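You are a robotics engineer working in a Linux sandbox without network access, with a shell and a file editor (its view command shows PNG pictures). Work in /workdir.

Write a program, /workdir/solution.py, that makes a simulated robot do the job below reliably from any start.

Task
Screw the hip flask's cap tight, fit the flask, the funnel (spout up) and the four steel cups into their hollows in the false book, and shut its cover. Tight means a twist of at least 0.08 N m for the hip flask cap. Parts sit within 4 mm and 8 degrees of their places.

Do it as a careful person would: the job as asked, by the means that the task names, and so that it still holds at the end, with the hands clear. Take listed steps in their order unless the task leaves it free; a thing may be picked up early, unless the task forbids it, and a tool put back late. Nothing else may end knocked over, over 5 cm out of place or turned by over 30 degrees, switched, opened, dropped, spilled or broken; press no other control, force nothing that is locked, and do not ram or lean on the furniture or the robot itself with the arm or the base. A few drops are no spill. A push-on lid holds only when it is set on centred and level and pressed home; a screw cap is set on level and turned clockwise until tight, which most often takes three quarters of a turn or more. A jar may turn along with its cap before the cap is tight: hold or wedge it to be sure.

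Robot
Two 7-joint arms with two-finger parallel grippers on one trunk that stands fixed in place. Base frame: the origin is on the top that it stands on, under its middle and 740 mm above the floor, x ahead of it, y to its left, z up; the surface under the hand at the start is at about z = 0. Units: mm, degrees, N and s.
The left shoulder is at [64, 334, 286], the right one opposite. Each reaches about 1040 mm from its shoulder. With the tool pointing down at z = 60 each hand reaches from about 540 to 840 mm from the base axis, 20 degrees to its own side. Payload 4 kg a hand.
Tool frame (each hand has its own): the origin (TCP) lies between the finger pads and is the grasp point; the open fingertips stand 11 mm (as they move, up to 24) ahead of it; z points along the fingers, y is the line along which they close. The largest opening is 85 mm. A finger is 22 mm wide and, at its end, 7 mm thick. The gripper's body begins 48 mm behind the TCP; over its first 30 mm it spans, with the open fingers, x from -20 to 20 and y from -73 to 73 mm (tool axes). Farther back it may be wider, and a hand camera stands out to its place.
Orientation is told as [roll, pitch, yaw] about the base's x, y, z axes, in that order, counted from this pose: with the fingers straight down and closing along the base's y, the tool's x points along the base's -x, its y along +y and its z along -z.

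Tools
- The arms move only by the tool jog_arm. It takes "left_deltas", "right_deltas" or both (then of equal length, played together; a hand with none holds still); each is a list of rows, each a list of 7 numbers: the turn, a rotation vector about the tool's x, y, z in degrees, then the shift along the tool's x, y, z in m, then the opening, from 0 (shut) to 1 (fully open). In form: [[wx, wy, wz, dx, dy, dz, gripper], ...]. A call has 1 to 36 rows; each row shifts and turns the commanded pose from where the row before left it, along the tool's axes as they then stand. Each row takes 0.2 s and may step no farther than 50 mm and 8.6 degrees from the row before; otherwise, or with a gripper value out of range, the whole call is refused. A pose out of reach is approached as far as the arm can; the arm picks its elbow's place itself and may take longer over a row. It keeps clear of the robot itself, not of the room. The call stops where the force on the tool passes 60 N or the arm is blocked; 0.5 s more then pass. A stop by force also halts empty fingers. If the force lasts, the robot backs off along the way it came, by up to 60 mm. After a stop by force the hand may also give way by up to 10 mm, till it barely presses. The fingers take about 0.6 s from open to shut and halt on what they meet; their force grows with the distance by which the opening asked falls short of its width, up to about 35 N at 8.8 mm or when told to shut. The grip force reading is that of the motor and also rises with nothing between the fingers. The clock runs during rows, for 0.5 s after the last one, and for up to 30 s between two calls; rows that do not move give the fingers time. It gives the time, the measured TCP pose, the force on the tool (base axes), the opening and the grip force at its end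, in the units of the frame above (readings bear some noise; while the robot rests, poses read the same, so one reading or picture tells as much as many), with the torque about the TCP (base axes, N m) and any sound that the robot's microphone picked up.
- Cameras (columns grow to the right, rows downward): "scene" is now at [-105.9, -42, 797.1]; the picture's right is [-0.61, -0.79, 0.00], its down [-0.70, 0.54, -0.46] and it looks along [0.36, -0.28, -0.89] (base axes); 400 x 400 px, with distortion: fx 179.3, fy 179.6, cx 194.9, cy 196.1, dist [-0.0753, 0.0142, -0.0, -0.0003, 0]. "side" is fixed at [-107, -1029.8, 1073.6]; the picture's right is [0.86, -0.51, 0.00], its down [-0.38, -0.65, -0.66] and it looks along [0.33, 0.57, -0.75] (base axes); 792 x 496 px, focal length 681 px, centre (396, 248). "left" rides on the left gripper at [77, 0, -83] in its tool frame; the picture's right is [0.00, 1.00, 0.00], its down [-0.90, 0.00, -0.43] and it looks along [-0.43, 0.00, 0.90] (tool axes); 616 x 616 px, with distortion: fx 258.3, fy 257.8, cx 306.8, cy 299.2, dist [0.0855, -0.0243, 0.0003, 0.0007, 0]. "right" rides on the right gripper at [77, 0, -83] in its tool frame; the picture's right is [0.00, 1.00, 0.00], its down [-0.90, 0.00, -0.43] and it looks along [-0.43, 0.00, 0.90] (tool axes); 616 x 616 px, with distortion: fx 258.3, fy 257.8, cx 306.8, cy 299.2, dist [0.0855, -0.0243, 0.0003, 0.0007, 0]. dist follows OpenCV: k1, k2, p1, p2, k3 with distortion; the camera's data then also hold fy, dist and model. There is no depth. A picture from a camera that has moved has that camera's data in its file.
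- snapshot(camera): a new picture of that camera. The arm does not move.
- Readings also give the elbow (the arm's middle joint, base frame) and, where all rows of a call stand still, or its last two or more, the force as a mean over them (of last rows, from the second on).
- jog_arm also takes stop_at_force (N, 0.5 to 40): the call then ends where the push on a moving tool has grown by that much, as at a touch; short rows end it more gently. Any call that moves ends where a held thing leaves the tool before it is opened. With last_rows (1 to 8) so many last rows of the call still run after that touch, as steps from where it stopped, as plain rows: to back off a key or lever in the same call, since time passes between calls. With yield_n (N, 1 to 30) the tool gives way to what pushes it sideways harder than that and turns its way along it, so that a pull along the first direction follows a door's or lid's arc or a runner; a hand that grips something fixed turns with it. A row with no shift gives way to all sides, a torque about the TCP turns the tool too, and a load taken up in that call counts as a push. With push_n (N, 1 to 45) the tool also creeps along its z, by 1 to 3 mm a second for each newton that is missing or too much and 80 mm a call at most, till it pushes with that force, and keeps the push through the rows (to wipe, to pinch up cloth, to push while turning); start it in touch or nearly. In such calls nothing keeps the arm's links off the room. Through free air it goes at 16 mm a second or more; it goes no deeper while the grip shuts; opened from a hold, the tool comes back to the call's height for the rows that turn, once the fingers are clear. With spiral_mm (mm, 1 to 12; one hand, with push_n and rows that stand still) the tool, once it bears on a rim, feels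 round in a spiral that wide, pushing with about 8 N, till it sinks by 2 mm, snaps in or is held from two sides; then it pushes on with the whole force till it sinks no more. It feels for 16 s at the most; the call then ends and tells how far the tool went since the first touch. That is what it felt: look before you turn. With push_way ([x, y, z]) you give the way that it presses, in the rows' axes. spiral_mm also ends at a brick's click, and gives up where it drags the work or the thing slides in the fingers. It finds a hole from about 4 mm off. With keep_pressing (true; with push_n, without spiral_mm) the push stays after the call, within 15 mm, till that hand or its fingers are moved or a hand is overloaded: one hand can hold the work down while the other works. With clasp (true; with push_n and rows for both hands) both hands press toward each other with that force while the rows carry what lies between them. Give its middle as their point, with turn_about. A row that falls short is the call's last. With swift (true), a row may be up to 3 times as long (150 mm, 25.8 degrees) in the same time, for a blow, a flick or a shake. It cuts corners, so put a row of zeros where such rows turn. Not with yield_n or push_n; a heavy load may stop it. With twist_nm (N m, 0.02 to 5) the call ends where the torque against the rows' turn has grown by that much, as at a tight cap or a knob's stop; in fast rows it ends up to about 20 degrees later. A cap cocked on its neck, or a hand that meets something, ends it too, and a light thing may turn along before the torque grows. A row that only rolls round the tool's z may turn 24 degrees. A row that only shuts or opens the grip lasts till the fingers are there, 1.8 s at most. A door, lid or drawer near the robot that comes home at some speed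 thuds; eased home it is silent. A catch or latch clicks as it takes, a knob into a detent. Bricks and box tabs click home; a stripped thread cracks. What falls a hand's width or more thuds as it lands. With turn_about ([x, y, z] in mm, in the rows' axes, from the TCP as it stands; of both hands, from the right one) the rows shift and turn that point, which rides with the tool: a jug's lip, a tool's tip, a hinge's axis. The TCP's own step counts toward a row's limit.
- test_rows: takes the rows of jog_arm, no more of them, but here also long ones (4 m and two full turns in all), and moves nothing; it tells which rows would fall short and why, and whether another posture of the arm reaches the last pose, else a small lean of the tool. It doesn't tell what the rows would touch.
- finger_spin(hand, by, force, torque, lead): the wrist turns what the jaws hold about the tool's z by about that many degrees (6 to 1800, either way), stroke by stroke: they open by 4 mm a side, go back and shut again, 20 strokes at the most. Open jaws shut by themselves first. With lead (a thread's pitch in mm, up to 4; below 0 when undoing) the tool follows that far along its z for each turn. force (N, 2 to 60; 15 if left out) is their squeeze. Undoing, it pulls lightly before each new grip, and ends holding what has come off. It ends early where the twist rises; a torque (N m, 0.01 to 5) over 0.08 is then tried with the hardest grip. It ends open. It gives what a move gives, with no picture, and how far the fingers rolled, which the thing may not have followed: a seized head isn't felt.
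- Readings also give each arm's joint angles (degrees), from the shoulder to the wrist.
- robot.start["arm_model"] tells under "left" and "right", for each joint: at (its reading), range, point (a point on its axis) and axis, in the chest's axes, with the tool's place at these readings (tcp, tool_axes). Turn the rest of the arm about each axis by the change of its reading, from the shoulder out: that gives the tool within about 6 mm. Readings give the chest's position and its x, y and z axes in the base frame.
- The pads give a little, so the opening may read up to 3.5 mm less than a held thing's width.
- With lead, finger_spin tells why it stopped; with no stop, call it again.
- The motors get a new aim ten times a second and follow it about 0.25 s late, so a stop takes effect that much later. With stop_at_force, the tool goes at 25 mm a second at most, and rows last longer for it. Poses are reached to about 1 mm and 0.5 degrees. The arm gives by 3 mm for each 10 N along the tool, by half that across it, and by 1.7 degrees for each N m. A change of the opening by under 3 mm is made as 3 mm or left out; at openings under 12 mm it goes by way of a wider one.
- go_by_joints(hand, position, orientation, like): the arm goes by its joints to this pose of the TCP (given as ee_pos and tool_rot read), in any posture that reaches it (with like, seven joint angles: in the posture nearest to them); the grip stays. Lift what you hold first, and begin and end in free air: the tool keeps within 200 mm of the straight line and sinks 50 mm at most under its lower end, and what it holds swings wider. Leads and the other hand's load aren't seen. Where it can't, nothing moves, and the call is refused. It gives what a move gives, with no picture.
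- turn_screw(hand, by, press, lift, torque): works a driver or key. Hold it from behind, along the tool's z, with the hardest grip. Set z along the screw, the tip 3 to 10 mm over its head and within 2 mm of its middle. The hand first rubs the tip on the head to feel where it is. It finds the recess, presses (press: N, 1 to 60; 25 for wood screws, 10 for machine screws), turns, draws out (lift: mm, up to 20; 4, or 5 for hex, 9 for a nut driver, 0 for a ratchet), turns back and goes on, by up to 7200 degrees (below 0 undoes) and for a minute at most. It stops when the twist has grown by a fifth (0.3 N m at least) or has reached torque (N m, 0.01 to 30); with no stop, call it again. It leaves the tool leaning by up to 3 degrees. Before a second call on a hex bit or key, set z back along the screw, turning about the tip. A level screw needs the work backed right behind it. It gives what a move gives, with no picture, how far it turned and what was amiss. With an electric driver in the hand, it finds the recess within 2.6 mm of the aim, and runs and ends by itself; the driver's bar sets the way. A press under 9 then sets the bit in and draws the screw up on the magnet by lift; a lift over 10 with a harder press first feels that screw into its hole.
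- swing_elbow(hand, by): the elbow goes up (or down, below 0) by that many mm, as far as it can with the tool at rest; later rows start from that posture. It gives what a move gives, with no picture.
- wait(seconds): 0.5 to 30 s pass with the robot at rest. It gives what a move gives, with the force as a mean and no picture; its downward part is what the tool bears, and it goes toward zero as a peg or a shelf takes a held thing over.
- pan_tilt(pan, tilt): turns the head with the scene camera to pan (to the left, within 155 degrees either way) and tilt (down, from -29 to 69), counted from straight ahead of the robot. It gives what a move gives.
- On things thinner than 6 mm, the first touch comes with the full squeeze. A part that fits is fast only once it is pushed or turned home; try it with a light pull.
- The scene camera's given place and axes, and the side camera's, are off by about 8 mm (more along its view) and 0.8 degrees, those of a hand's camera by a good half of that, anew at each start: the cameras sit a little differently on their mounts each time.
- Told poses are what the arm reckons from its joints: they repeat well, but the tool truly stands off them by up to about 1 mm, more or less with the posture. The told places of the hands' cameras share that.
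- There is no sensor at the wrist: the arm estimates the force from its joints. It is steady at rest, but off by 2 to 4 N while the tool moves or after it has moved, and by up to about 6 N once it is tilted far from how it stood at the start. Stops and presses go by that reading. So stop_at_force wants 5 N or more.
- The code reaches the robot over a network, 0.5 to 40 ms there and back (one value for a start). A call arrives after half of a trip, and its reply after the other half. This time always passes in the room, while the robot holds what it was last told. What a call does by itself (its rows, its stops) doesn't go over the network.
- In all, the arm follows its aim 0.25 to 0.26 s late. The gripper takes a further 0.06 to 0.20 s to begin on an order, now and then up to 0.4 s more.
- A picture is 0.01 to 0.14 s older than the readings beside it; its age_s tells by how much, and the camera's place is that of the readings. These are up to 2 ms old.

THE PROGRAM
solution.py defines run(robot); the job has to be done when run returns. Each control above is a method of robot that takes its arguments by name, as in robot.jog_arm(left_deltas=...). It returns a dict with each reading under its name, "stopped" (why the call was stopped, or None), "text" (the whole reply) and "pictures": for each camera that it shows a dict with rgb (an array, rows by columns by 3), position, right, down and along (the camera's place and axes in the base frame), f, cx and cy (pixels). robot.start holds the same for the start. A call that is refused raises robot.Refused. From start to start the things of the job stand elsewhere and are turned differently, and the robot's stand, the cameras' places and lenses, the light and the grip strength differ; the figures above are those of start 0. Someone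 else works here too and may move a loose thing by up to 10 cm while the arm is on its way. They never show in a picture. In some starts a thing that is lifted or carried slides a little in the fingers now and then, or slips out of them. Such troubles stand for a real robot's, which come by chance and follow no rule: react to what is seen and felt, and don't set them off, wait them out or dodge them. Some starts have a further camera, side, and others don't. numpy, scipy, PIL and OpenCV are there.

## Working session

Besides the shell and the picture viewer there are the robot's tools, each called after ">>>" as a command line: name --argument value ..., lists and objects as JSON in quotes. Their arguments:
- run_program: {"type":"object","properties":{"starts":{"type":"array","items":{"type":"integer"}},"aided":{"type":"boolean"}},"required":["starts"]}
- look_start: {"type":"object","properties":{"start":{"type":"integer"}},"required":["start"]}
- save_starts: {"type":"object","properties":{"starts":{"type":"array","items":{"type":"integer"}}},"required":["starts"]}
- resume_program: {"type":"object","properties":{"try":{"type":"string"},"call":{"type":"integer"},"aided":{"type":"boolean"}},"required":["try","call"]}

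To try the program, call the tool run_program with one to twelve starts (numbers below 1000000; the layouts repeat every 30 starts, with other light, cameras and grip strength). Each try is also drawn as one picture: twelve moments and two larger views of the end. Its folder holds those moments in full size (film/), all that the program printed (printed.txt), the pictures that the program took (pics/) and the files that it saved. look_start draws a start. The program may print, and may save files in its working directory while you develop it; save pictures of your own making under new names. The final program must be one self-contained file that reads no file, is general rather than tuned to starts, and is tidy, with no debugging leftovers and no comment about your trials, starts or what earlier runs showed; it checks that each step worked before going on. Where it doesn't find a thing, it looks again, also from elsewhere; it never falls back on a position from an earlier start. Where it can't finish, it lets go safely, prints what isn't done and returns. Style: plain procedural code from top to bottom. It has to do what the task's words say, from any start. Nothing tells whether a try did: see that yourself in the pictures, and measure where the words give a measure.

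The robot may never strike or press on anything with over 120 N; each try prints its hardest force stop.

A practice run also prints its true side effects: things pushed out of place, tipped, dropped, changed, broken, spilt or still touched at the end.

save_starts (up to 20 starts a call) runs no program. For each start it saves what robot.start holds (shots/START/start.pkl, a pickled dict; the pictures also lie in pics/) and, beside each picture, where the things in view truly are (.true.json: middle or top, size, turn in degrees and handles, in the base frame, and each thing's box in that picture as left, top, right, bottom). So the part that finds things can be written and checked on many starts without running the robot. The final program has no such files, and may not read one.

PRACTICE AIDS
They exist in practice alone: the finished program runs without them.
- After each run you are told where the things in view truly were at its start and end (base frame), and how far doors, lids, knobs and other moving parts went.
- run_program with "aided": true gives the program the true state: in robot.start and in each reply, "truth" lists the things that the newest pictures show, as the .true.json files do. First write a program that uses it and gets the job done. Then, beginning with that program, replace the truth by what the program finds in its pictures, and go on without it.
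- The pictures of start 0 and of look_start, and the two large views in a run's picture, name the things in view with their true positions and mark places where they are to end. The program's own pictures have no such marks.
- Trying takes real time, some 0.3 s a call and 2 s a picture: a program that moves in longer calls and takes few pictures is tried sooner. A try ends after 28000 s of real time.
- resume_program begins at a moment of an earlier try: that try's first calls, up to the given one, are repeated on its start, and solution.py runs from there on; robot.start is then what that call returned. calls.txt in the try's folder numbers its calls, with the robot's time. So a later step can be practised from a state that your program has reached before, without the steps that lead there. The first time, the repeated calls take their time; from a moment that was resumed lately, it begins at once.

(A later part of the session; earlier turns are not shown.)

```bash
cd /workdir && cat src/00_head.py src/10_geom.py src/20_motion.py
```

```text
"""Screw the cap on a hip flask, pack flask, funnel and cups into a false book and shut it.

Lengths are in mm and angles in degrees. A pose is a 4 x 4 matrix; most functions also take stacks of them.
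"""
from itertools import product
from types import SimpleNamespace as Record

import cv2
import numpy as np
from scipy import ndimage
from scipy.spatial.transform import Rotation

OTHER = {"left": "right", "right": "left"}
UP = np.array([0.0, 0.0, 1.0])

# The arms, planned with the elbow straight up: base turn, shoulder, elbow, forearm roll, wrist bend, hand roll.
UPPER_ARM, FOREARM, HAND_LENGTH = 420.8, 314.3, 309.5
JOINT_SIGNS = {"left": np.array([-1, 1, 1, 1, 1, 1, 1]), "right": np.array([1, 1, -1, 1, -1, 1, -1])}
JOINT_LOW = np.array([-168, -60, 14, -160, -111, -163])
JOINT_HIGH = np.array([168, 120, 142, 160, 111, 163])
FULL_OPENING = 85.0
CAMERA_PLACE = np.array([77.0, 0.0, -83.0])

WORK_LENGTH = 1200.0

# The book, in its own frame: origin under its middle, x from the hinge to the fore edge.
WALL_TOP, INSERT_TOP, HOLLOW_FLOOR = 47.0, 18.0, 7.6
HINGE = np.array([-90.0, 0.0, 49.0])
COVER_WIDTH, COVER_OPEN, COVER_UPRIGHT, COVER_AJAR = 180.0, 150.0, 91.0, 3.5
CUP_HOLLOWS = [(47.0, y) for y in (-81.0, -27.0, 27.0, 81.0)]
FUNNEL_HOLLOW, FLASK_HOLLOW = (-29.0, 76.0), (-29.0, -42.4)

# What is known of the robot and the room. It is filled in by run().
W = Record()


class Trouble(Exception):
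    """A step did not work out."""


# ---------------------------------------------------------------- poses

def unit(v):
    return v / np.maximum(np.linalg.norm(v, axis=-1, keepdims=True), 1e-9)


def length(v):
    return np.linalg.norm(v, axis=-1)


def wrap(angle):
    return (angle + 180) % 360 - 180


def frame(place, axes=np.eye(3)):
    place = np.asarray(place, float)
    pose = np.zeros(np.broadcast_shapes(place.shape[:-1], axes.shape[:-2]) + (4, 4))
    pose[..., :3, :3], pose[..., :3, 3], pose[..., 3, 3] = axes, place, 1
    return pose


def shift(x=0.0, y=0.0, z=0.0):
    return frame(np.stack(np.broadcast_arrays(x, y, z), -1))


def turn(axis, angle):
    i, j = {"x": (1, 2), "y": (2, 0), "z": (0, 1)}[axis]
    pose = shift(np.zeros(np.shape(angle)))
    c, s = np.cos(np.radians(angle)), np.sin(np.radians(angle))
    pose[..., i, i], pose[..., i, j], pose[..., j, i], pose[..., j, j] = c, -s, s, c
    return pose


def nudge(step):
    """The pose of a shift (first three numbers) and a rotation vector (last three)."""
    step = np.asarray(step, float)
    return frame(step[..., :3], Rotation.from_rotvec(step[..., 3:], degrees=True).as_matrix())


def inverse(pose):
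    axes = np.swapaxes(pose[..., :3, :3], -1, -2)
    return frame(-(axes @ pose[..., :3, 3:])[..., 0], axes)


def step_between(a, b):
    """The step for nudge() that leads from pose a to pose b, in the axes of a."""
    change = inverse(a) @ b
    return np.concatenate([change[..., :3, 3], Rotation.from_matrix(change[..., :3, :3]).as_rotvec(degrees=True)], -1)


def apply(pose, points):
    points = np.asarray(points, float)
    moved = np.atleast_2d(points) @ np.swapaxes(pose[..., :3, :3], -1, -2) + pose[..., None, :3, 3]
    return moved[..., 0, :] if points.ndim == 1 else moved


def pointing(place, z, y):
    """A pose with the given z axis and its y axis as near to y as can be."""
    z = unit(np.asarray(z, float))
    x = unit(np.cross(y, z))
    return frame(place, np.stack(np.broadcast_arrays(x, np.cross(z, x), z), -1))


def angle_between(a, b):
    return np.degrees(np.arccos(np.clip(np.sum(unit(a) * unit(b), -1), -1, 1)))


def combinations(*choices):
    return [grid.ravel() for grid in np.meshgrid(*choices, indexing="ij")]


def hand_down(yaw=0.0, tilt=0.0):
    """The tool pointing down, its camera on the side away from the heading yaw, leant about the closing line."""
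    return turn("z", yaw) @ turn("y", 180 + np.asarray(tilt))


# ---------------------------------------------------------------- the arms

def tool_pose(hand):
    axes = Rotation.from_euler("xyz", W.reading[hand + "_tool_rot"], degrees=True).as_matrix()
    return frame(W.reading[hand + "_ee_pos"], axes) @ hand_down()


def elbow_frame(hand, joints):
    return frame(W.shoulder[hand]) @ turn("z", joints[..., 0]) @ turn("y", joints[..., 1]) @ shift(z=UPPER_ARM)


def forward(hand, joints):
    wrist = elbow_frame(hand, joints) @ turn("y", joints[..., 2]) @ shift(z=FOREARM) @ turn("z", joints[..., 3])
    return wrist @ turn("y", joints[..., 4]) @ turn("z", joints[..., 5] + 180) @ shift(z=HAND_LENGTH)


def solve(hand, pose, roll=None):
    """The joints for a pose. Of the two wrist postures, the one with the forearm's roll nearer to roll is taken."""
    wrist = pose[..., :3, 3] - HAND_LENGTH * pose[..., :3, 2] - W.shoulder[hand]
    bend = np.arccos(np.clip((length(wrist) ** 2 - UPPER_ARM ** 2 - FOREARM ** 2) / (2 * UPPER_ARM * FOREARM), -1, 1))
    lean = np.arctan2(length(wrist[..., :2]), wrist[..., 2])
    lean = lean - np.arctan2(FOREARM * np.sin(bend), UPPER_ARM + FOREARM * np.cos(bend))
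    arm = np.degrees(np.stack([np.arctan2(wrist[..., 1], wrist[..., 0]), lean, bend], -1))
    rest = turn("y", -arm[..., 1] - arm[..., 2]) @ turn("z", -arm[..., 0]) @ pose @ turn("z", 180)
    plain = np.degrees(np.stack([np.arctan2(rest[..., 1, 2], rest[..., 0, 2]), np.arccos(np.clip(rest[..., 2, 2], -1, 1)),
                                 np.arctan2(rest[..., 2, 1], -rest[..., 2, 0])], -1))
    flip = np.abs(plain[..., 0]) > 115 if roll is None else np.abs(wrap(plain[..., 0] - roll)) > 90
    return np.concatenate([arm, np.where(flip[..., None], wrap(plain * [1, -1, 1] + [180, 0, 180]), plain)], -1)


def in_range(joints):
    return np.all((joints >= JOINT_LOW) & (joints <= JOINT_HIGH), -1)


def follow(hand, poses):
    """The joints for a run of poses without a change of the wrist's posture, and whether the arm can do that."""
    joints = solve(hand, poses, solve(hand, poses[..., :1, :, :])[..., 3])
    return joints, in_range(joints).all(-1) & (np.abs(np.diff(joints, axis=-2)).max((-1, -2)) < 45)


def joints_now(hand):
    return solve(hand, W.aim[hand], (JOINT_SIGNS[hand] * W.reading[hand + "_joint angles"])[4])


def strain(joints):
    """A cost for postures near a joint's end or with the wrist nearly straight."""
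    room = np.minimum(joints - JOINT_LOW, JOINT_HIGH - joints)
    return np.sum(np.clip(1 - room / 12, 0, 1), -1) + np.clip(1 - np.abs(joints[..., 4]) / 25, 0, 1) * 2


def effort(a, b):
    """About how many seconds the way between two postures takes."""
    return np.max(np.abs(a - b) / [30, 25, 30, 40, 40, 45], -1)


def fingertip(opening):
    """How far the fingertips stand ahead of the TCP."""
    return np.sqrt(57.5 ** 2 - (opening / 2 - 5.7) ** 2) - 33.0


def hand_spheres(opening):
    """The gripper, its camera and the wrist as rows of x, y, z, radius in the tool frame."""
    half, tip = opening / 2, fingertip(opening)
    knuckle = np.array([45 + 0.4 * half, -60 - 0.62 * half])
    side = [(x, half + 3.6, tip - z, 3.7) for x in (-8, 0, 8) for z in (3.2, 10, 18, 26, 34)]
    side += [(x, half + y, tip - z, r) for x in (-7, 7) for y, z, r in ((7.5, 26, 5.5), (7.5, 37, 6.5), (18, 45, 7), (25.5, 51, 7))]
    side += [(x, half + 7.5, tip - 44.5, 7) for x in (-13, 13)]
    side += [(x, half / 2 + 10, tip / 2 - 61, 9) for x in (-11, 11)]
    side += [(0, *(knuckle + share * ([half + 25.5, tip - 51] - knuckle)), 12) for share in (0, 0.35, 0.7)]
    side += [(x, 20, -82, 20) for x in (-14, 14)] + [(52, 24, -178, 26)]
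    middle = [(0, 0, -112, 43), (0, 0, -150, 42), (0, 0, -190, 45), (0, 0, -230, 46), (0, 0, -270, 50),
              (0, 0, -HAND_LENGTH, 58), (82, 0, -95, 21), (55, 0, -105, 16)]
    return np.vstack([side, np.multiply(side, [1, -1, 1, 1]), middle])


# ---------------------------------------------------------------- obstacles

def solid(pose, half, corner=0.0, name=""):
    """A box about the pose's origin whose edges along z are rounded; a cylinder is a box that is all corner."""
    return Record(inverse=inverse(pose), half=np.array(half, float), corner=corner, name=name)


def block(pose, x, y, z, corner=0.0, name=""):
    spans = np.array([x, y, z], float)
    return solid(pose @ frame(spans.mean(1)), np.ptp(spans, axis=1) / 2, corner, name)


def rod(a, b, radius, name=""):
    a, b = np.asarray(a, float), np.asarray(b, float)
    return solid(pointing((a + b) / 2, b - a, [0.31, 0.87, 0.38]), (radius, radius, length(b - a) / 2), radius, name)


def distance_to(body, points):
    over = np.abs(points @ body.inverse[:3, :3].T + body.inverse[:3, 3]) - body.half
    x, y, z = over[..., 0] + body.corner, over[..., 1] + body.corner, over[..., 2]
    flat = np.hypot(np.maximum(x, 0), np.maximum(y, 0)) + np.minimum(np.maximum(x, y), 0) - body.corner
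    return np.hypot(np.maximum(flat, 0), np.maximum(z, 0)) + np.minimum(np.maximum(flat, z), 0)


def hidden(viewer, points, bodies, margin=0.0):
    """Which points have one of the bodies, grown by the margin, between them and the viewer."""
    viewer, points = np.broadcast_arrays(viewer, np.atleast_2d(points))
    result = np.zeros(points.shape[:-1], bool)
    for body in bodies:
        start = apply(body.inverse, viewer)
        way = apply(body.inverse, points) - start + 1e-9
        reach = (body.half + margin) / np.abs(way)
        enter, leave = np.max(-start / way - reach, -1).clip(0), np.min(-start / way + reach, -1).clip(None, 1)
        hit = enter < leave
        if body.corner and hit.any():
            shares = np.linspace(enter[hit], leave[hit], 7)[1:-1, :, None]
            hit[hit] = distance_to(body, viewer[hit] + shares * (points[hit] - viewer[hit])).min(0) < margin
        result |= hit
    return result


def cover_frame(angle):
    """The frame of the cover: origin on the hinge, x toward the free edge, z out of the outer face."""
    return W.book @ frame(HINGE) @ turn("y", -np.asarray(angle))


def book_solids(cover=True):
    if W.book is None:
        return []
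    walls = [((-90, -77), (-119, 119)), ((77, 87), (-119, 119)), ((-85, 87), (-119, -110)), ((-85, 87), (110, 119))]
    bodies = [block(W.book, x, y, (0, WALL_TOP), name="book") for x, y in walls]
    bodies.append(block(W.book, (-90, 90), (-122, 122), (0, 5), name="book"))
    if cover:
        bodies.append(block(cover_frame(W.cover), (0, COVER_WIDTH), (-122, 122), (-3, 3), name="cover"))
    return bodies


def stand_solids():
    """The parts of the robot that never move."""
    bodies = [rod((0, 0, 0), (0, 0, 90), 48, "trunk"), block(np.eye(4), (-110, 78), (-30, 30), (80, 125), 12, "trunk"),
              rod((0, 0, 110), (-170, 0, 760), 24, "trunk"), solid(frame(W.head), (110, 110, 90), 110, "head")]
    for shoulder in W.shoulder.values():
        bodies += [rod(shoulder * [1, 1, 0], shoulder, 48, "foot"), rod(shoulder - 100 * UP, shoulder + 55 * UP, 70, "foot")]
    return bodies


def arm_solids(hand, joints=None):
    """An arm in a posture, or else as it now stands."""
    pose, elbow = tool_pose(hand), np.array(W.reading[hand + "_elbow"])
    if joints is not None:
        pose, elbow = forward(hand, joints), elbow_frame(hand, joints)[:3, 3]
    wrist, half = apply(pose, (0, 0, -HAND_LENGTH)), W.reading[hand + "_width"] / 2
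    return [rod(W.shoulder[hand], elbow, 62, "arm"), rod(elbow, wrist, 58, "arm"),
            solid(frame(elbow), (70, 70, 60), 70, "arm"), solid(frame(wrist), (62, 62, 58), 62, "arm"),
            block(pose, (-46, 46), (-46, 46), (-HAND_LENGTH, -63), 46, "arm"),
            block(pose, (30, 78), (-50, 50), (-205, -150), 20, "arm"), block(pose, (30, 100), (-16, 16), (-120, -75), 0, "arm"),
            block(pose, (-20, 20), (-58 - 0.36 * half, 58 + 0.36 * half), (-100, -15), 0, "arm"),
            block(pose, (-11, 11), (-half - 12, half + 12), (-20, fingertip(2 * half)), 0, "arm")]


def obstacles(hand, without=(), cover=True, other_arm=True):
    """All that the hand has to keep clear of, but for the things named."""
    bodies = book_solids(cover) + stand_solids() + W.walls + W.clutter
    if W.book is not None:
        bodies.append(block(W.book, (-77, 77), (-110, 110), (0, INSERT_TOP), name="insert"))
    if other_arm:
        bodies += arm_solids(OTHER[hand])
    for thing in W.things:
        if thing is not W.held[hand] and not any(thing is other for other in without):
            bodies += thing_solids(thing)
    return bodies


def gaps(centres, radii, bodies):
    """For each set of spheres, the least distance to the bodies, less the berth that each sort of body is given."""
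    least = np.full(centres.shape[:-2], 60.0)
    middle = (centres.min(-2) + centres.max(-2)) / 2
    extent = np.max(length(centres - middle[..., None, :]) + radii, -1)
    for body in bodies:
        berth = {"wall": 15, "arm": 12, "trunk": 8, "foot": 12, "clutter": 8}.get(body.name, 0)
        near = distance_to(body, middle) - extent - berth < least
        if near.any():
            least[near] = np.minimum(least[near], np.min(distance_to(body, centres[near]) - radii, -1) - berth)
    return least


def clearance(hand, joints, opening, bodies, load=None):
    """How far the arm, in each of the postures, stays from the bodies. Touching the table counts as a clash too."""
    pose, elbow = forward(hand, joints), elbow_frame(hand, joints)[:, None, :3, 3]
    spheres = hand_spheres(opening) if load is None else np.vstack([hand_spheres(opening), load])
    centres = apply(pose, spheres[:, :3])
    over_table = np.min(centres[..., 2] - spheres[:, 3] * np.where(spheres[:, 3] > 6, 1.15, 1), -1)
    least = np.minimum(gaps(centres, spheres[:, 3], bodies), np.where(over_table < 1.2, over_table - 1.2, 60))
    shares = np.linspace(0, 0.8, 5)[:, None]
    links = np.concatenate([elbow + shares * (apply(pose, [(0, 0, -HAND_LENGTH)]) - elbow),
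                            elbow + shares[1:4] * (W.shoulder[hand] - elbow)], 1)
    return np.minimum(least, gaps(links, 70.0, [body for body in bodies if body.name not in ("foot", "unseen")]))


# ---------------------------------------------------------------- moving

def rows_along(start, poses, opening, stride):
    """Rows for jog_arm that lead in straight lines from start through the poses."""
    rows = []
    for pose in poses:
        step = step_between(start, pose)
        count = int(np.ceil(max(length(step[:3]) / stride, length(step[3:]) / 8.4, 1e-6)))
        stations = nudge(np.linspace(0, 1, count + 1)[:, None] * step)
        for part in step_between(stations[:-1], stations[1:]):
            rows.append([*part[3:].tolist(), *(part[:3] / 1000).tolist(), float(opening / FULL_OPENING)])
        start = pose
    return rows


def take_reading(hand, reply):
    """Keep a reply's readings. Gives why the call fell short, if it did."""
    W.reading = reply
    why = reply["stopped"] or next((key + ": " + str(reply[key]) for key in reply if "out of reach" in key), None)
    if why:
        W.aim[hand] = tool_pose(hand)
    if W.held[hand] is not None:
        W.held[hand].pose = tool_pose(hand) @ inverse(W.held[hand].grip)
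    return why


def jog(hand, poses, stride=45.0, rest=0, **options):
    """Move through the poses and stand still for some rows. Gives why the move fell short, if it did."""
    poses = list(poses) + [poses[-1]] * rest
    rows = rows_along(W.aim[hand], poses, W.opening[hand], stride)
    W.aim[hand] = poses[-1]
    for first in range(0, len(rows), 36):
        why = take_reading(hand, W.robot.jog_arm(**{hand + "_deltas": rows[first:first + 36]}, **options))
        if why:
            return why
    return None


def move(hand, poses, stride=45.0, rest=0, **options):
    why = jog(hand, poses, stride, rest, **options)
    if why:
        raise Trouble(f"the {hand} hand did not get there: {why}")


def correct(hand):
    """Have the next move make up for how far the joints have stuck short of their aim."""
    W.aim[hand] = W.aim[hand] @ nudge(step_between(W.aim[hand], tool_pose(hand)) * [0.8, 0.8, 0.8, 0.5, 0.5, 0.5])


def set_opening(hand, opening, steps=1):
    """Open or shut the fingers, slowly if in several steps. Gives the width that they then have."""
    width = min(W.reading[hand + "_width"], FULL_OPENING)
    widths = list(np.linspace(max(width, 0), opening, steps + 1)[1:]) + [opening]
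    W.opening[hand] = opening
    take_reading(hand, W.robot.jog_arm(**{hand + "_deltas": [[0.0] * 6 + [float(w / FULL_OPENING)] for w in widths]}))
    return W.reading[hand + "_width"]


def robot_accepts(hand, poses):
    """Whether the robot itself reckons that it gets through the poses."""
    poses = np.array(poses)[np.unique(np.linspace(len(poses) - 1, 0, 34).round().astype(int))]
    steps = step_between(np.concatenate([W.aim[hand][None], poses[:-1]]), poses)
    rows = [[*step[3:].tolist(), *(step[:3] / 1000).tolist(), float(W.opening[hand] / FULL_OPENING)] for step in steps]
    try:
        return "fall short" not in W.robot.test_rows(**{hand + "_deltas": rows})["text"]
    except W.robot.Refused:
        return False


def joint_line(hand, a, b):
    """Postures on the straight way from a to b, one for each row of a move."""
    fine = np.linspace(a, b, 9)
    poses = forward(hand, fine)
    steps = step_between(poses[:-1], poses[1:])
    count = max(8 * length(steps[:, :3]).max() / 42, 8 * length(steps[:, 3:]).max() / 8, effort(a, b) * 4, 1)
    return np.linspace(a, b, int(np.ceil(count)) + 1)[1:]


def raised(hand, joints, height, drawn_in):
    """A posture like the given one with the hand up at a height, and drawn toward the shoulder if need be."""
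    pose = forward(hand, joints)
    pose[2, 3] = max(pose[2, 3], height)
    wrist = apply(pose, (0, 0, -HAND_LENGTH)) - W.shoulder[hand]
    far = np.sqrt(max(715.0 ** 2 - wrist[2] ** 2, 1))
    out = length(wrist[:2])
    pose[:2, 3] += unit(wrist[:2]) * (min(out, far, 330 if drawn_in else out) - out)
    joints = joints + wrap(solve(hand, pose, joints[3]) - joints)
    return np.clip(joints, JOINT_LOW, JOINT_HIGH)


def way_through(hand, stops):
    return np.vstack([joint_line(hand, a, b) for a, b in zip(stops, stops[1:]) if effort(a, b) > 1e-3] or [stops[-1]])


def detour(start, goal, margin_of):
    """Stops between two postures, found by growing a tree of random clear steps from each till the two can be joined."""
    dice, trees = np.random.default_rng(0), ([[start]], [[goal]])
    for count in range(240):
        own, other = trees[count % 2], trees[1 - count % 2]
        wish = np.clip(dice.normal(start + dice.random() * (goal - start), (25, 25, 25, 30, 30, 40)), JOINT_LOW, JOINT_HIGH)
        branch = min(own, key=lambda stops: effort(stops[-1], wish))
        stop = branch[-1] + (wish - branch[-1]) / max(effort(branch[-1], wish) / 0.8, 1)
        if margin_of([branch[-1], stop]) >= 0:
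            own.append(branch + [stop])
            rest = min(other, key=lambda stops: effort(stops[-1], stop))
            if margin_of([stop, rest[-1]]) >= 0:
                stops = (own[-1] + rest[::-1])[::1 - 2 * (count % 2)]
                for i in range(len(stops) - 2, 0, -1):
                    if margin_of([stops[i - 1], stops[i + 1]]) >= 0:
                        del stops[i]
                return stops
    return None


def find_way(hand, goal):
    """Postures that lead to the goal clear of everything, over as low a path as will do."""
    start, bodies, opening = joints_now(hand), obstacles(hand), min(W.reading[hand + "_width"], FULL_OPENING)
    load = None if W.held[hand] is None else load_spheres(W.held[hand])
    at_ends = clearance(hand, np.array([start, goal]), opening, bodies, load)
    ends = forward(hand, np.array([start, goal]))[:, :3, 3]

    def margin_of(stops):
        way = way_through(hand, stops)
        before = np.vstack([stops[0], way[:-1]])
        tested = np.vstack([before + share * (way - before) for share in (0.33, 0.67, 1)])
        places = forward(hand, tested)[:, :3, 3]
        wanted = np.minimum(22, np.min(at_ends - 2 + 0.12 * length(places[:, None] - ends), 1))
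        room = clearance(hand, tested, opening, bodies, load)
        astray = (places[:, 2] < min(ends[:, 2].min() - 8, 70)) | ~on_table(places, -250)
        return np.min(np.where((room < np.minimum(wanted, 3)) | astray, -99, room - wanted))

    best, best_margin = None, -8.0
    for height, drawn_in in [(0, 0), (130, 0), (180, 0), (240, 0), (320, 0), (240, 1), (320, 1)]:
        stops = [start, raised(hand, start, height, drawn_in), raised(hand, goal, height, drawn_in), goal]
        margin = margin_of(stops)
        if margin > best_margin:
            best, best_margin = stops, margin
        if margin >= 0:
            break
    best = best or detour(start, goal, margin_of)
    return way_through(hand, best) if best else None


def go_by_joints(hand, joints):
    pose = forward(hand, joints)
    angles = Rotation.from_matrix((pose @ inverse(hand_down()))[:3, :3]).as_euler("xyz", degrees=True)
    try:
        reply = W.robot.go_by_joints(hand=hand, position=pose[:3, 3].tolist(), orientation=angles.tolist(),
                                     like=(JOINT_SIGNS[hand] * np.insert(joints, 2, 0)).tolist())
    except W.robot.Refused as refusal:
        raise Trouble(f"the {hand} arm cannot take that posture: {refusal}")
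    W.aim[hand] = pose
    why = take_reading(hand, reply)
    if why:
        raise Trouble(f"the {hand} arm did not get into its posture: {why}")


def tidy_elbow(hand, slack=70.0):
    """Bring the elbow back up to where the plans expect it."""
    if length(elbow_frame(hand, joints_now(hand))[:3, 3] - W.reading[hand + "_elbow"]) > slack:
        W.reading = W.robot.swing_elbow(hand=hand, by=300)


def travel(hand, goal, way=None):
    """Go through free air to a posture."""
    way = find_way(hand, goal) if way is None else way
    if way is None:
        raise Trouble(f"there is no clear way for the {hand} hand")
    for part in np.array_split(way, int(np.ceil(len(way) / 24))):
        if robot_accepts(hand, forward(hand, part)):
            move(hand, forward(hand, part), 49.0, rest=1)
            tidy_elbow(hand)
        else:
            go_by_joints(hand, part[-1])
    if np.abs(joints_now(hand) - goal).max() > 90:
        go_by_joints(hand, goal)
```

```bash
cd /workdir && cat src/30_cam.py src/40_book.py src/45_things.py
```

```text
# ---------------------------------------------------------------- pictures

def make_view(name, picture):
    """A picture with its camera, its colours on a log scale and the pixels that the camera's own gripper takes up."""
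    rgb = np.asarray(picture["rgb"])
    axes = np.array([picture["right"], picture["down"], picture["along"]]).T
    view = Record(name=name, rgb=rgb, told=frame(picture["position"], Rotation.from_matrix(axes).as_matrix()),
                  focal=np.array([picture["f"], picture.get("fy", picture["f"])]),
                  centre=np.array([picture["cx"], picture["cy"]]), dist=picture.get("dist", np.zeros(5)),
                  blind=np.zeros(rgb.shape[:2], np.uint8), cover=W.cover, fields={})
    view.colour = np.log(rgb.astype(np.float32) + 16) @ np.float32([[1 / 3, 1, 1], [1 / 3, 0, -1], [1 / 3, -1, 0]])
    view.screens = [body for hand in OTHER for body in arm_solids(hand)[:3 if hand == name else None]]
    view.screens += [body for body in stand_solids() if body.name != "head"] + book_solids()
    view.things = [body for thing in W.things for body in thing_solids(thing)]
    if name in OTHER:
        view.tool = tool_pose(name)
        spheres = hand_spheres(W.reading[name + "_width"])
        spheres = spheres[(spheres[:, 2] > -100) & (spheres[:, 0] < 30)]
        centres = apply(view.tool, spheres[:, :3])
        sizes = (spheres[:, 3] + 3) * view.focal[0] / np.maximum(apply(inverse(camera(view)), centres)[:, 2], 30)
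        for pixel, size in zip(project(view, centres), sizes):
            cv2.circle(view.blind, pixel.round().astype(int).tolist(), int(size), 1, -1)
    return view


def snapshot(name):
    return make_view(name, W.robot.snapshot(camera=name)["pictures"][name])


def camera(view):
    return view.told @ W.mount[view.name] if view.name in W.mount else view.told


def eye(view):
    return camera(view)[:3, 3]


def project(view, points, pose=None):
    pose = camera(view) if pose is None else pose
    local = (points - pose[:3, 3]) @ pose[:3, :3]
    depth = np.maximum(local[..., 2], 1.0)
    x, y = local[..., 0] / depth, local[..., 1] / depth
    k1, k2, p1, p2, k3 = view.dist
    r = np.minimum(x * x + y * y, 3.0)
    scale = 1 + r * (k1 + r * (k2 + r * k3)) + np.clip(2 * p1 * y + 2 * p2 * x, -0.1, 0.1)
    return np.stack([x * scale + p2 * r, y * scale + p1 * r], -1) * view.focal + view.centre


def sample(image, pixels):
    """The image's values at the pixels, which may lie between the grid's points."""
    flat = np.clip(pixels, -9, 9999).reshape(-1, 2).astype(np.float32)
    sheet = np.pad(flat, ((0, 256 - len(flat) % 256), (0, 0))).reshape(-1, 256, 2)
    values = cv2.remap(image, sheet, None, cv2.INTER_LINEAR, borderMode=cv2.BORDER_REPLICATE)
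    return values.reshape((-1,) + image.shape[2:])[:len(flat)].reshape(pixels.shape[:-1] + image.shape[2:])


def in_sight(view, points, bodies=(), margin=0.0):
    pixels = project(view, points)
    inside = np.all((pixels > 4) & (pixels < np.array(view.rgb.shape[1::-1]) - 5), -1) & (sample(view.blind, pixels) == 0)
    inside[inside] = ~hidden(eye(view), points[inside], bodies, margin)
    return inside


def grid_points(pose, x, y, pitch, z=0.0):
    """Points of a level plane in the pose's frame, indexed by x and then y."""
    across = np.meshgrid(np.arange(*x, pitch), np.arange(*y, pitch), [float(z)], indexing="ij")
    return apply(pose, np.stack(across, -1)[:, :, 0])


# ---------------------------------------------------------------- the table

def grain_heading(views):
    """The heading of the wood's grain under the cameras. It runs roughly along the table."""
    votes = np.zeros(360)
    for view in views:
        points = grid_points(shift(*eye(view)[:2]), (-350, 350), (-350, 350), 2)
        shade = sample(view.colour, project(view, points))[..., 0]
        slope = ndimage.gaussian_filter(shade, 1, order=(1, 0)) + 1j * ndimage.gaussian_filter(shade, 1, order=(0, 1))
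        streak = ndimage.gaussian_filter(-slope ** 2 / (np.abs(slope) ** 2 + 1e-6), 8)[in_sight(view, points)]
        votes += np.histogram(np.angle(streak, deg=True), 360, (-180, 180), weights=np.abs(streak) ** 2)[0]
    return (np.argmax(ndimage.gaussian_filter1d(votes, 4, mode="wrap")) - 179.5) / 2


def table_edge(views, heading, known, breadth):
    """How clearly, and how far out along a heading, the wood's warm colour ends beyond the places known to be on it."""
    pitch, start = 6, apply(turn("z", -heading), known)[:, 0].max() + 10
    points = grid_points(turn("z", heading), (start, start + 1100), breadth, pitch)
    scores = []
    for view in views:
        visible = in_sight(view, points, view.screens + book_solids())
        warmth = sample(view.colour, project(view, points))[..., 1]
        drop = np.ma.array(warmth[:-3] - warmth[3:], mask=~(visible[:-3] & visible[3:]))
        scores.append(np.ma.median(drop, 1).filled(0) * np.minimum(drop.count(1) * pitch / 400, 1))
    score = np.max(scores, 0)
    first = np.argmax((score > 0.6 * score.max()) & (score == ndimage.maximum_filter1d(score, 7)))
    return score[first], start + (first + 1.5) * pitch if score.max() > 0.1 else start + 300


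def find_table(views):
    """Find the end of the table on which the book lies, and fence off the wall and the table's other end.

    The table's frame has x along its length and y toward the far side, where the wall is.
    """
    feet = np.array(list(W.shoulder.values()))
    W.grain = grain_heading([view for view in views if view.name in OTHER])
    views = [view for view in views if view.name == "scene"]
    sides = {heading: [table_edge(views, heading + side, feet, (-800, 800)) for side in (-90, 90)]
             for heading in W.grain + np.arange(-8, 9)}
    heading = max(sides, key=lambda key: sides[key][0][0] + sides[key][1][0])
    (_, near), (_, far) = sides[heading]
    if near > far:
        heading, near, far = heading + 180, far, near
    corners = apply(W.book, [(x, y, 0) for x in (-90, 90) for y in (-122, 122)])
    W.table, W.table_y = turn("z", heading), (-near, far)
    way = np.sign(apply(inverse(W.table), W.book[:3, 3])[0])
    end = table_edge(views, heading + 90 - 90 * way, corners, np.sort(way * np.array(W.table_y)))[1]
    start = min(end - WORK_LENGTH, -110)
    W.table_x, unseen = np.sort([way * start, way * end]), np.sort([way * (start - 110), way * -2000])
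    W.walls = [block(W.table, (-3000, 3000), (far + 10, far + 900), (-700, 2000), name="wall"),
               block(W.table, unseen, (-near, far), (0, 290), name="unseen")]


def on_table(points, margin=0.0):
    x, y = np.moveaxis(apply(inverse(W.table), points)[..., :2], -1, 0)
    return (x > W.table_x[0] + margin) & (x < W.table_x[1] - margin) & (y > W.table_y[0] + margin) & (y < W.table_y[1] - margin)


# ---------------------------------------------------------------- finding the book

def polygon_edge(corners, z, spacing):
    """Points along an anticlockwise outline, and the direction into it at each."""
    points, inward = [], []
    corners = np.c_[corners, np.full(len(corners), z)]
    for a, b in zip(corners, np.roll(corners, -1, 0)):
        side = np.linspace(a + 4 * unit(b - a), b - 4 * unit(b - a), int(length(b - a) / spacing) + 1)
        points += list(side)
        inward += [np.cross(UP, unit(b - a))] * len(side)
    return np.array(points), np.array(inward)


def circle_edge(x, y, radius, z):
    inward = turn("z", np.arange(0, 360, 20))[:, :3, 0]
    return (x, y, z) - radius * inward, inward


def book_edges(viewer):
    """The book's clear edges as seen from a place in its frame: points, and the direction to their brighter side."""
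    flask = np.array([(-30, -90.6), (30, -90.6), (30, 6.1), (12, 6.1), (12, 28.9), (-12, 28.9), (-12, 6.1), (-30, 6.1)]) - (29, 0)
    inner = [(-76.8, -109.8), (76.8, -109.8), (76.8, 109.8), (-76.8, 109.8)]
    edges = [(*polygon_edge([(-85, -119), (87, -119), (87, 119), (-85, 119)], WALL_TOP, 9), 1, 0),
             (*polygon_edge(inner, WALL_TOP, 9), -1, 0), (*polygon_edge(inner, INSERT_TOP, 9), -1, 1)]
    for z, radius, facing in ((INSERT_TOP, 16.2, -1), (HOLLOW_FLOOR, 15.9, 1)):
        edges += [(*circle_edge(x, y, radius, z), 1, facing) for x, y in CUP_HOLLOWS]
        edges.append((*polygon_edge(flask, z, 6), 1, facing))
    found = []
    for points, inward, brighter, facing in edges:
        sight = unit(viewer - points)
        at_top = points + sight * (WALL_TOP - points[:, 2:]) / sight[:, 2:]
        notch = (points[:, 0] < 20) & (np.abs(points[:, 1] + 42) < 23)
        keep = (facing * np.sum(sight * inward, 1) > 0.12) & np.all(np.abs(at_top[:, :2]) < (73, 106), 1) & ~notch
        found.append(np.c_[points, brighter * inward][keep | (facing == 0)])
    return np.hsplit(np.vstack(found), 2)


def spot_book(view):
    """The book's rough pose, from its pattern of dark insert and yellow hollows, and how well that matches."""
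    pitch, span = 5, (-1000, 1001)
    points = grid_points(np.eye(4), (-300, 1001), span, pitch, INSERT_TOP)
    colour = sample(view.colour, project(view, points))
    warmth = np.where(in_sight(view, points), colour[..., 1], np.median(view.colour[..., 1])).astype(np.float32)
    best = -1.0, None
    for yaw in range(0, 360, 6):
        x, y = np.moveaxis(grid_points(turn("z", -yaw), (-150, 151), (-150, 151), pitch)[..., :2], -1, 0)
        yellow = (np.abs(x + 29) < np.where(y < 6, 30, 12)) & (np.abs(y + 31) < 60)
        for hollow in CUP_HOLLOWS + [FUNNEL_HOLLOW]:
            yellow |= np.hypot(x - hollow[0], y - hollow[1]) < 16
        pattern = np.where(yellow, 1.5, np.where((np.abs(x) < 74) & (np.abs(y) < 107), -1.0, 0.0)).astype(np.float32)
        match = cv2.matchTemplate(warmth, cv2.GaussianBlur(pattern, (0, 0), 0.8), cv2.TM_CCOEFF_NORMED)
        i, j = np.unravel_index(np.argmax(match), match.shape)
        if match[i, j] > best[0]:
            best = match[i, j], shift(*points[i + 30, j + 30, :2]) @ turn("z", yaw)
    return best


def edge_normals(view, points, along, toward):
    """Where points of an edge lie in the picture, and the direction across it there, to the side that toward names."""
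    pixels = project(view, points)
    normals = unit((project(view, points + 0.1 * along) - pixels)[..., ::-1] * (1, -1))
    side = np.sum((project(view, points + 0.1 * toward) - pixels) * normals, -1, keepdims=True)
    return pixels, np.where(side < 0, -normals, normals)


def match_book_edges(view, book, reach):
    """Look up to reach pixels across each expected edge for the real one."""
    points, brighter = book_edges(apply(inverse(book), eye(view)))
    keep = in_sight(view, apply(book, points), [body for body in view.screens + view.things if body.name != "book"], 1.5)
    points, brighter = points[keep], brighter[keep] @ book[:3, :3].T
    pixels, normals = edge_normals(view, apply(book, points), np.cross(UP, brighter), brighter)
    offsets = np.arange(-reach - 0.75, reach + 0.8, 0.125)
    green = cv2.GaussianBlur(view.rgb[..., 1].astype(np.float32), (0, 0), 0.6)
    profile = sample(green, pixels[:, None] + offsets[:, None] * normals[:, None])
    rise = ndimage.gaussian_filter1d(profile[:, 12:] - profile[:, :-12], 3, axis=1, mode="nearest")
    peak = np.argmax(rise, 1)
    found = (np.max(rise, 1) > 4) & (peak > 0) & (peak < rise.shape[1] - 1)
    return points[found], (pixels + offsets[peak + 6, None] * normals)[found], normals[found], len(points)


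def fit_book(views, book, reaches=(16, 12, 10, 8, 6, 4, 3, 2, 2), calibrate=None):
    """Fit the book's pose to the pictures and, if a hand is named, how that hand's camera sits on its mount.

    Gives the pose, the number of edge points that agree with it and their share of those in sight.
    """
    spread = np.array([30, 30, 20] + ([4, 4, 12, 0.4, 0.4, 0.4] if calibrate else []))
    for reach in reaches:
        matches = [match_book_edges(view, book, reach) for view in views]
        mount = step_between(np.eye(4), W.mount[calibrate]) if calibrate else np.zeros(0)

        def misses(x):
            moved = book @ shift(*x[:2]) @ turn("z", x[2])
            return np.concatenate([
                np.sum((project(view, apply(moved, points), view.told @ nudge(x[3:]) if view.name == calibrate else None)
                        - pixels) * normals, -1) for view, (points, pixels, normals, _) in zip(views, matches)])

        x = np.r_[0.0, 0.0, 0.0, mount]
        for _ in range(4):
            miss = misses(x)
            slope = np.stack([misses(x + 0.01 * axis) - miss for axis in np.eye(len(x))], 1) / 0.01
            weighted = slope.T / ((0.3 * reach) ** 2 + 2 * miss ** 2)
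            x = x - np.linalg.solve(weighted @ slope + np.diag(spread ** -2.0), weighted @ miss + x / spread ** 2)
        agreeing = int(np.sum(np.abs(misses(x)) < 0.8))
        book = book @ shift(*x[:2]) @ turn("z", x[2])
        if calibrate:
            W.mount[calibrate] = nudge(x[3:])
    return book, agreeing, agreeing / max(sum(match[3] for match in matches), 1)


# ---------------------------------------------------------------- the things

def part(profile, core=(0.0, 0.0), lines=None):
    """A solid about the z axis: the rectangle of half sizes core, grown at each height of the profile by its radius.

    lines are the heights and radii at which an edge shows, if not those of the profile.
    """
    return Record(profile=np.array(profile, float), core=np.array(core), lines=profile if lines is None else lines)


NECK_TOP, CAP_SEAT, CAP_HEIGHT = 106.0, 98.5, 15.0
FLASK_BODY = part([(0, 5), (94.4, 5)], (23.8, 4.8), [(0, 5), (15.8, 5), (77.6, 5), (94.4, 5)])
SHAPES = {
    "cup": [part([(0, 13.2), (37, 18.6)], lines=[(0, 13.2), (37, 17.6)])],
    "funnel": [part([(0, 19.2), (8.6, 19.2), (23.4, 4.4), (37.8, 4.4)], lines=[(0, 19.2), (8.6, 19.2), (23.4, 4.4), (37.8, 2.8)])],
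    "cap": [part([(0, 9.2), (CAP_HEIGHT, 9.2)], lines=[(0, 7.4), (0, 9.2), (CAP_HEIGHT, 8.6)])],
    "flask": [FLASK_BODY, part([(94.4, 6.3), (NECK_TOP, 6.3)], lines=[(94.4, 6.3), (NECK_TOP, 6.3), (NECK_TOP, 4.8)])],
    "capped flask": [FLASK_BODY, part([(CAP_SEAT, 9.2), (CAP_SEAT + CAP_HEIGHT, 9.2)])],
}
PARTS = ["flask", "cap", "funnel"] + ["cup"] * 4

# The ways in which each thing can rest on a level top, with its middle over the origin. The first is upright.
MIDDLE = {"cup": 18.5, "funnel": 13.0, "cap": 7.5, "flask": 47.0, "capped flask": 47.0}
LEANS = {"cup": (0, 180, 82.5), "funnel": (0, 116.5), "cap": (0, 180, 90), "flask": (0, 90), "capped flask": (0, 90)}


def new_thing(kind, pose, views=()):
    """grip is the tool's pose in the thing's frame while it is held; hollow is its pose in the book once it is packed."""
    return Record(kind=kind, pose=pose, views=list(views), grip=None, hollow=None)


def middle_of(thing):
    return apply(thing.pose, (0, 0, MIDDLE[thing.kind]))


def ring(core, radius, spacing):
    """Points round a rounded rectangle at z = 0, and the outward direction at each."""
    points, normals = [], []
    count = max(round(1.6 * radius / spacing), 1)
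    for quarter in range(4):
        out = turn("z", 90 * (quarter + (np.arange(count) + 0.5) / count))[:, :3, 0]
        corner = np.sign(out[0]) * (*core, 0)
        side, back = turn("z", 90 * quarter)[:3, :2].T * [[1], [-1]]
        along = np.arange(spacing / 2, 2 * core[1 - quarter % 2], spacing)[:, None]
        points += [corner + radius * out, corner + radius * side + along * back]
        normals += [out, side + 0 * along]
    return np.vstack(points), np.vstack(normals)


def hull_points(kind):
    return np.vstack([ring(p.core, radius, 3.0)[0] + z * UP for p in SHAPES[kind] for z, radius in p.profile])


def resting(kind, lean):
    pose = turn("x", lean) @ shift(z=-MIDDLE[kind])
    return shift(z=-apply(pose, hull_points(kind))[:, 2].min()) @ pose


def inside(kind, points):
    result = np.zeros(points.shape[:-1], bool)
    for p in SHAPES[kind]:
        radius = np.interp(points[..., 2], *p.profile.T, left=-1, right=-1)
        result |= length(np.maximum(np.abs(points[..., :2]) - p.core, 0)) < radius - 0.1
    return result


def thing_solids(thing, pose=None):
    bodies = []
    for p in SHAPES[thing.kind]:
        for (low, a), (high, b) in zip(p.profile, p.profile[1:]):
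            radius = max(a, b) if abs(a - b) < 6 else (a + b) / 2
            bodies.append(solid((thing.pose if pose is None else pose) @ shift(z=(low + high) / 2),
                                (*(p.core + radius), (high - low) / 2), radius, "thing"))
    return bodies


def thing_spheres(kind):
    """Small spheres along a thing's rims, as rows of x, y, z, radius."""
    rims = [ring(p.core, radius - 3, 11.0)[0] + np.clip(z, 4.5, p.profile[-1, 0] - 3) * UP
            for p in SHAPES[kind] for z, radius in p.profile]
    return np.pad(np.vstack(rims), ((0, 0), (0, 1)), constant_values=3.0)


def load_spheres(thing):
    """A held thing's spheres in the tool frame."""
    spheres = thing_spheres(thing.kind)
    return np.c_[apply(inverse(thing.grip), spheres[:, :3]), spheres[:, 3]]


def outline(kind, viewer, spacing=3.5):
    """The edges of a thing that show from a place in its frame: points, and the edge's direction at each."""
    points, along = [], []
    for p in SHAPES[kind]:
        gap = spacing * (2 if p.core.any() else 1)
        for z, radius in p.lines:
            around, out = ring(p.core, radius, gap)
            points.append(around + z * UP)
            along.append(np.cross(UP, out))
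        out = turn("z", np.arange(1.5, 360, 3))[:, :3, 0]
        rims = [np.sign(out) * (*p.core, 0) + radius * out + z * UP for z, radius in p.profile]
        for low, high in zip(rims, rims[1:]):
            facing = np.sum(np.cross(np.cross(UP, out), high - low) * (viewer - low), 1) > 0
            for i in np.flatnonzero(facing != np.roll(facing, 1)):
                shares = np.arange(gap / 2, length(high[i] - low[i]), gap)[:, None]
                points.append(low[i] + shares * unit(high[i] - low[i]))
                along.append(unit(high[i] - low[i]) + 0 * shares)
    points, along = np.vstack(points), np.vstack(along)
    on_the_way = points + unit(viewer - points) * np.array([1, 2.5, 5, 9, 14, 20, 28, 40])[:, None, None]
    shows = ~inside(kind, on_the_way).any(0)
    return points[shows], along[shows]
```

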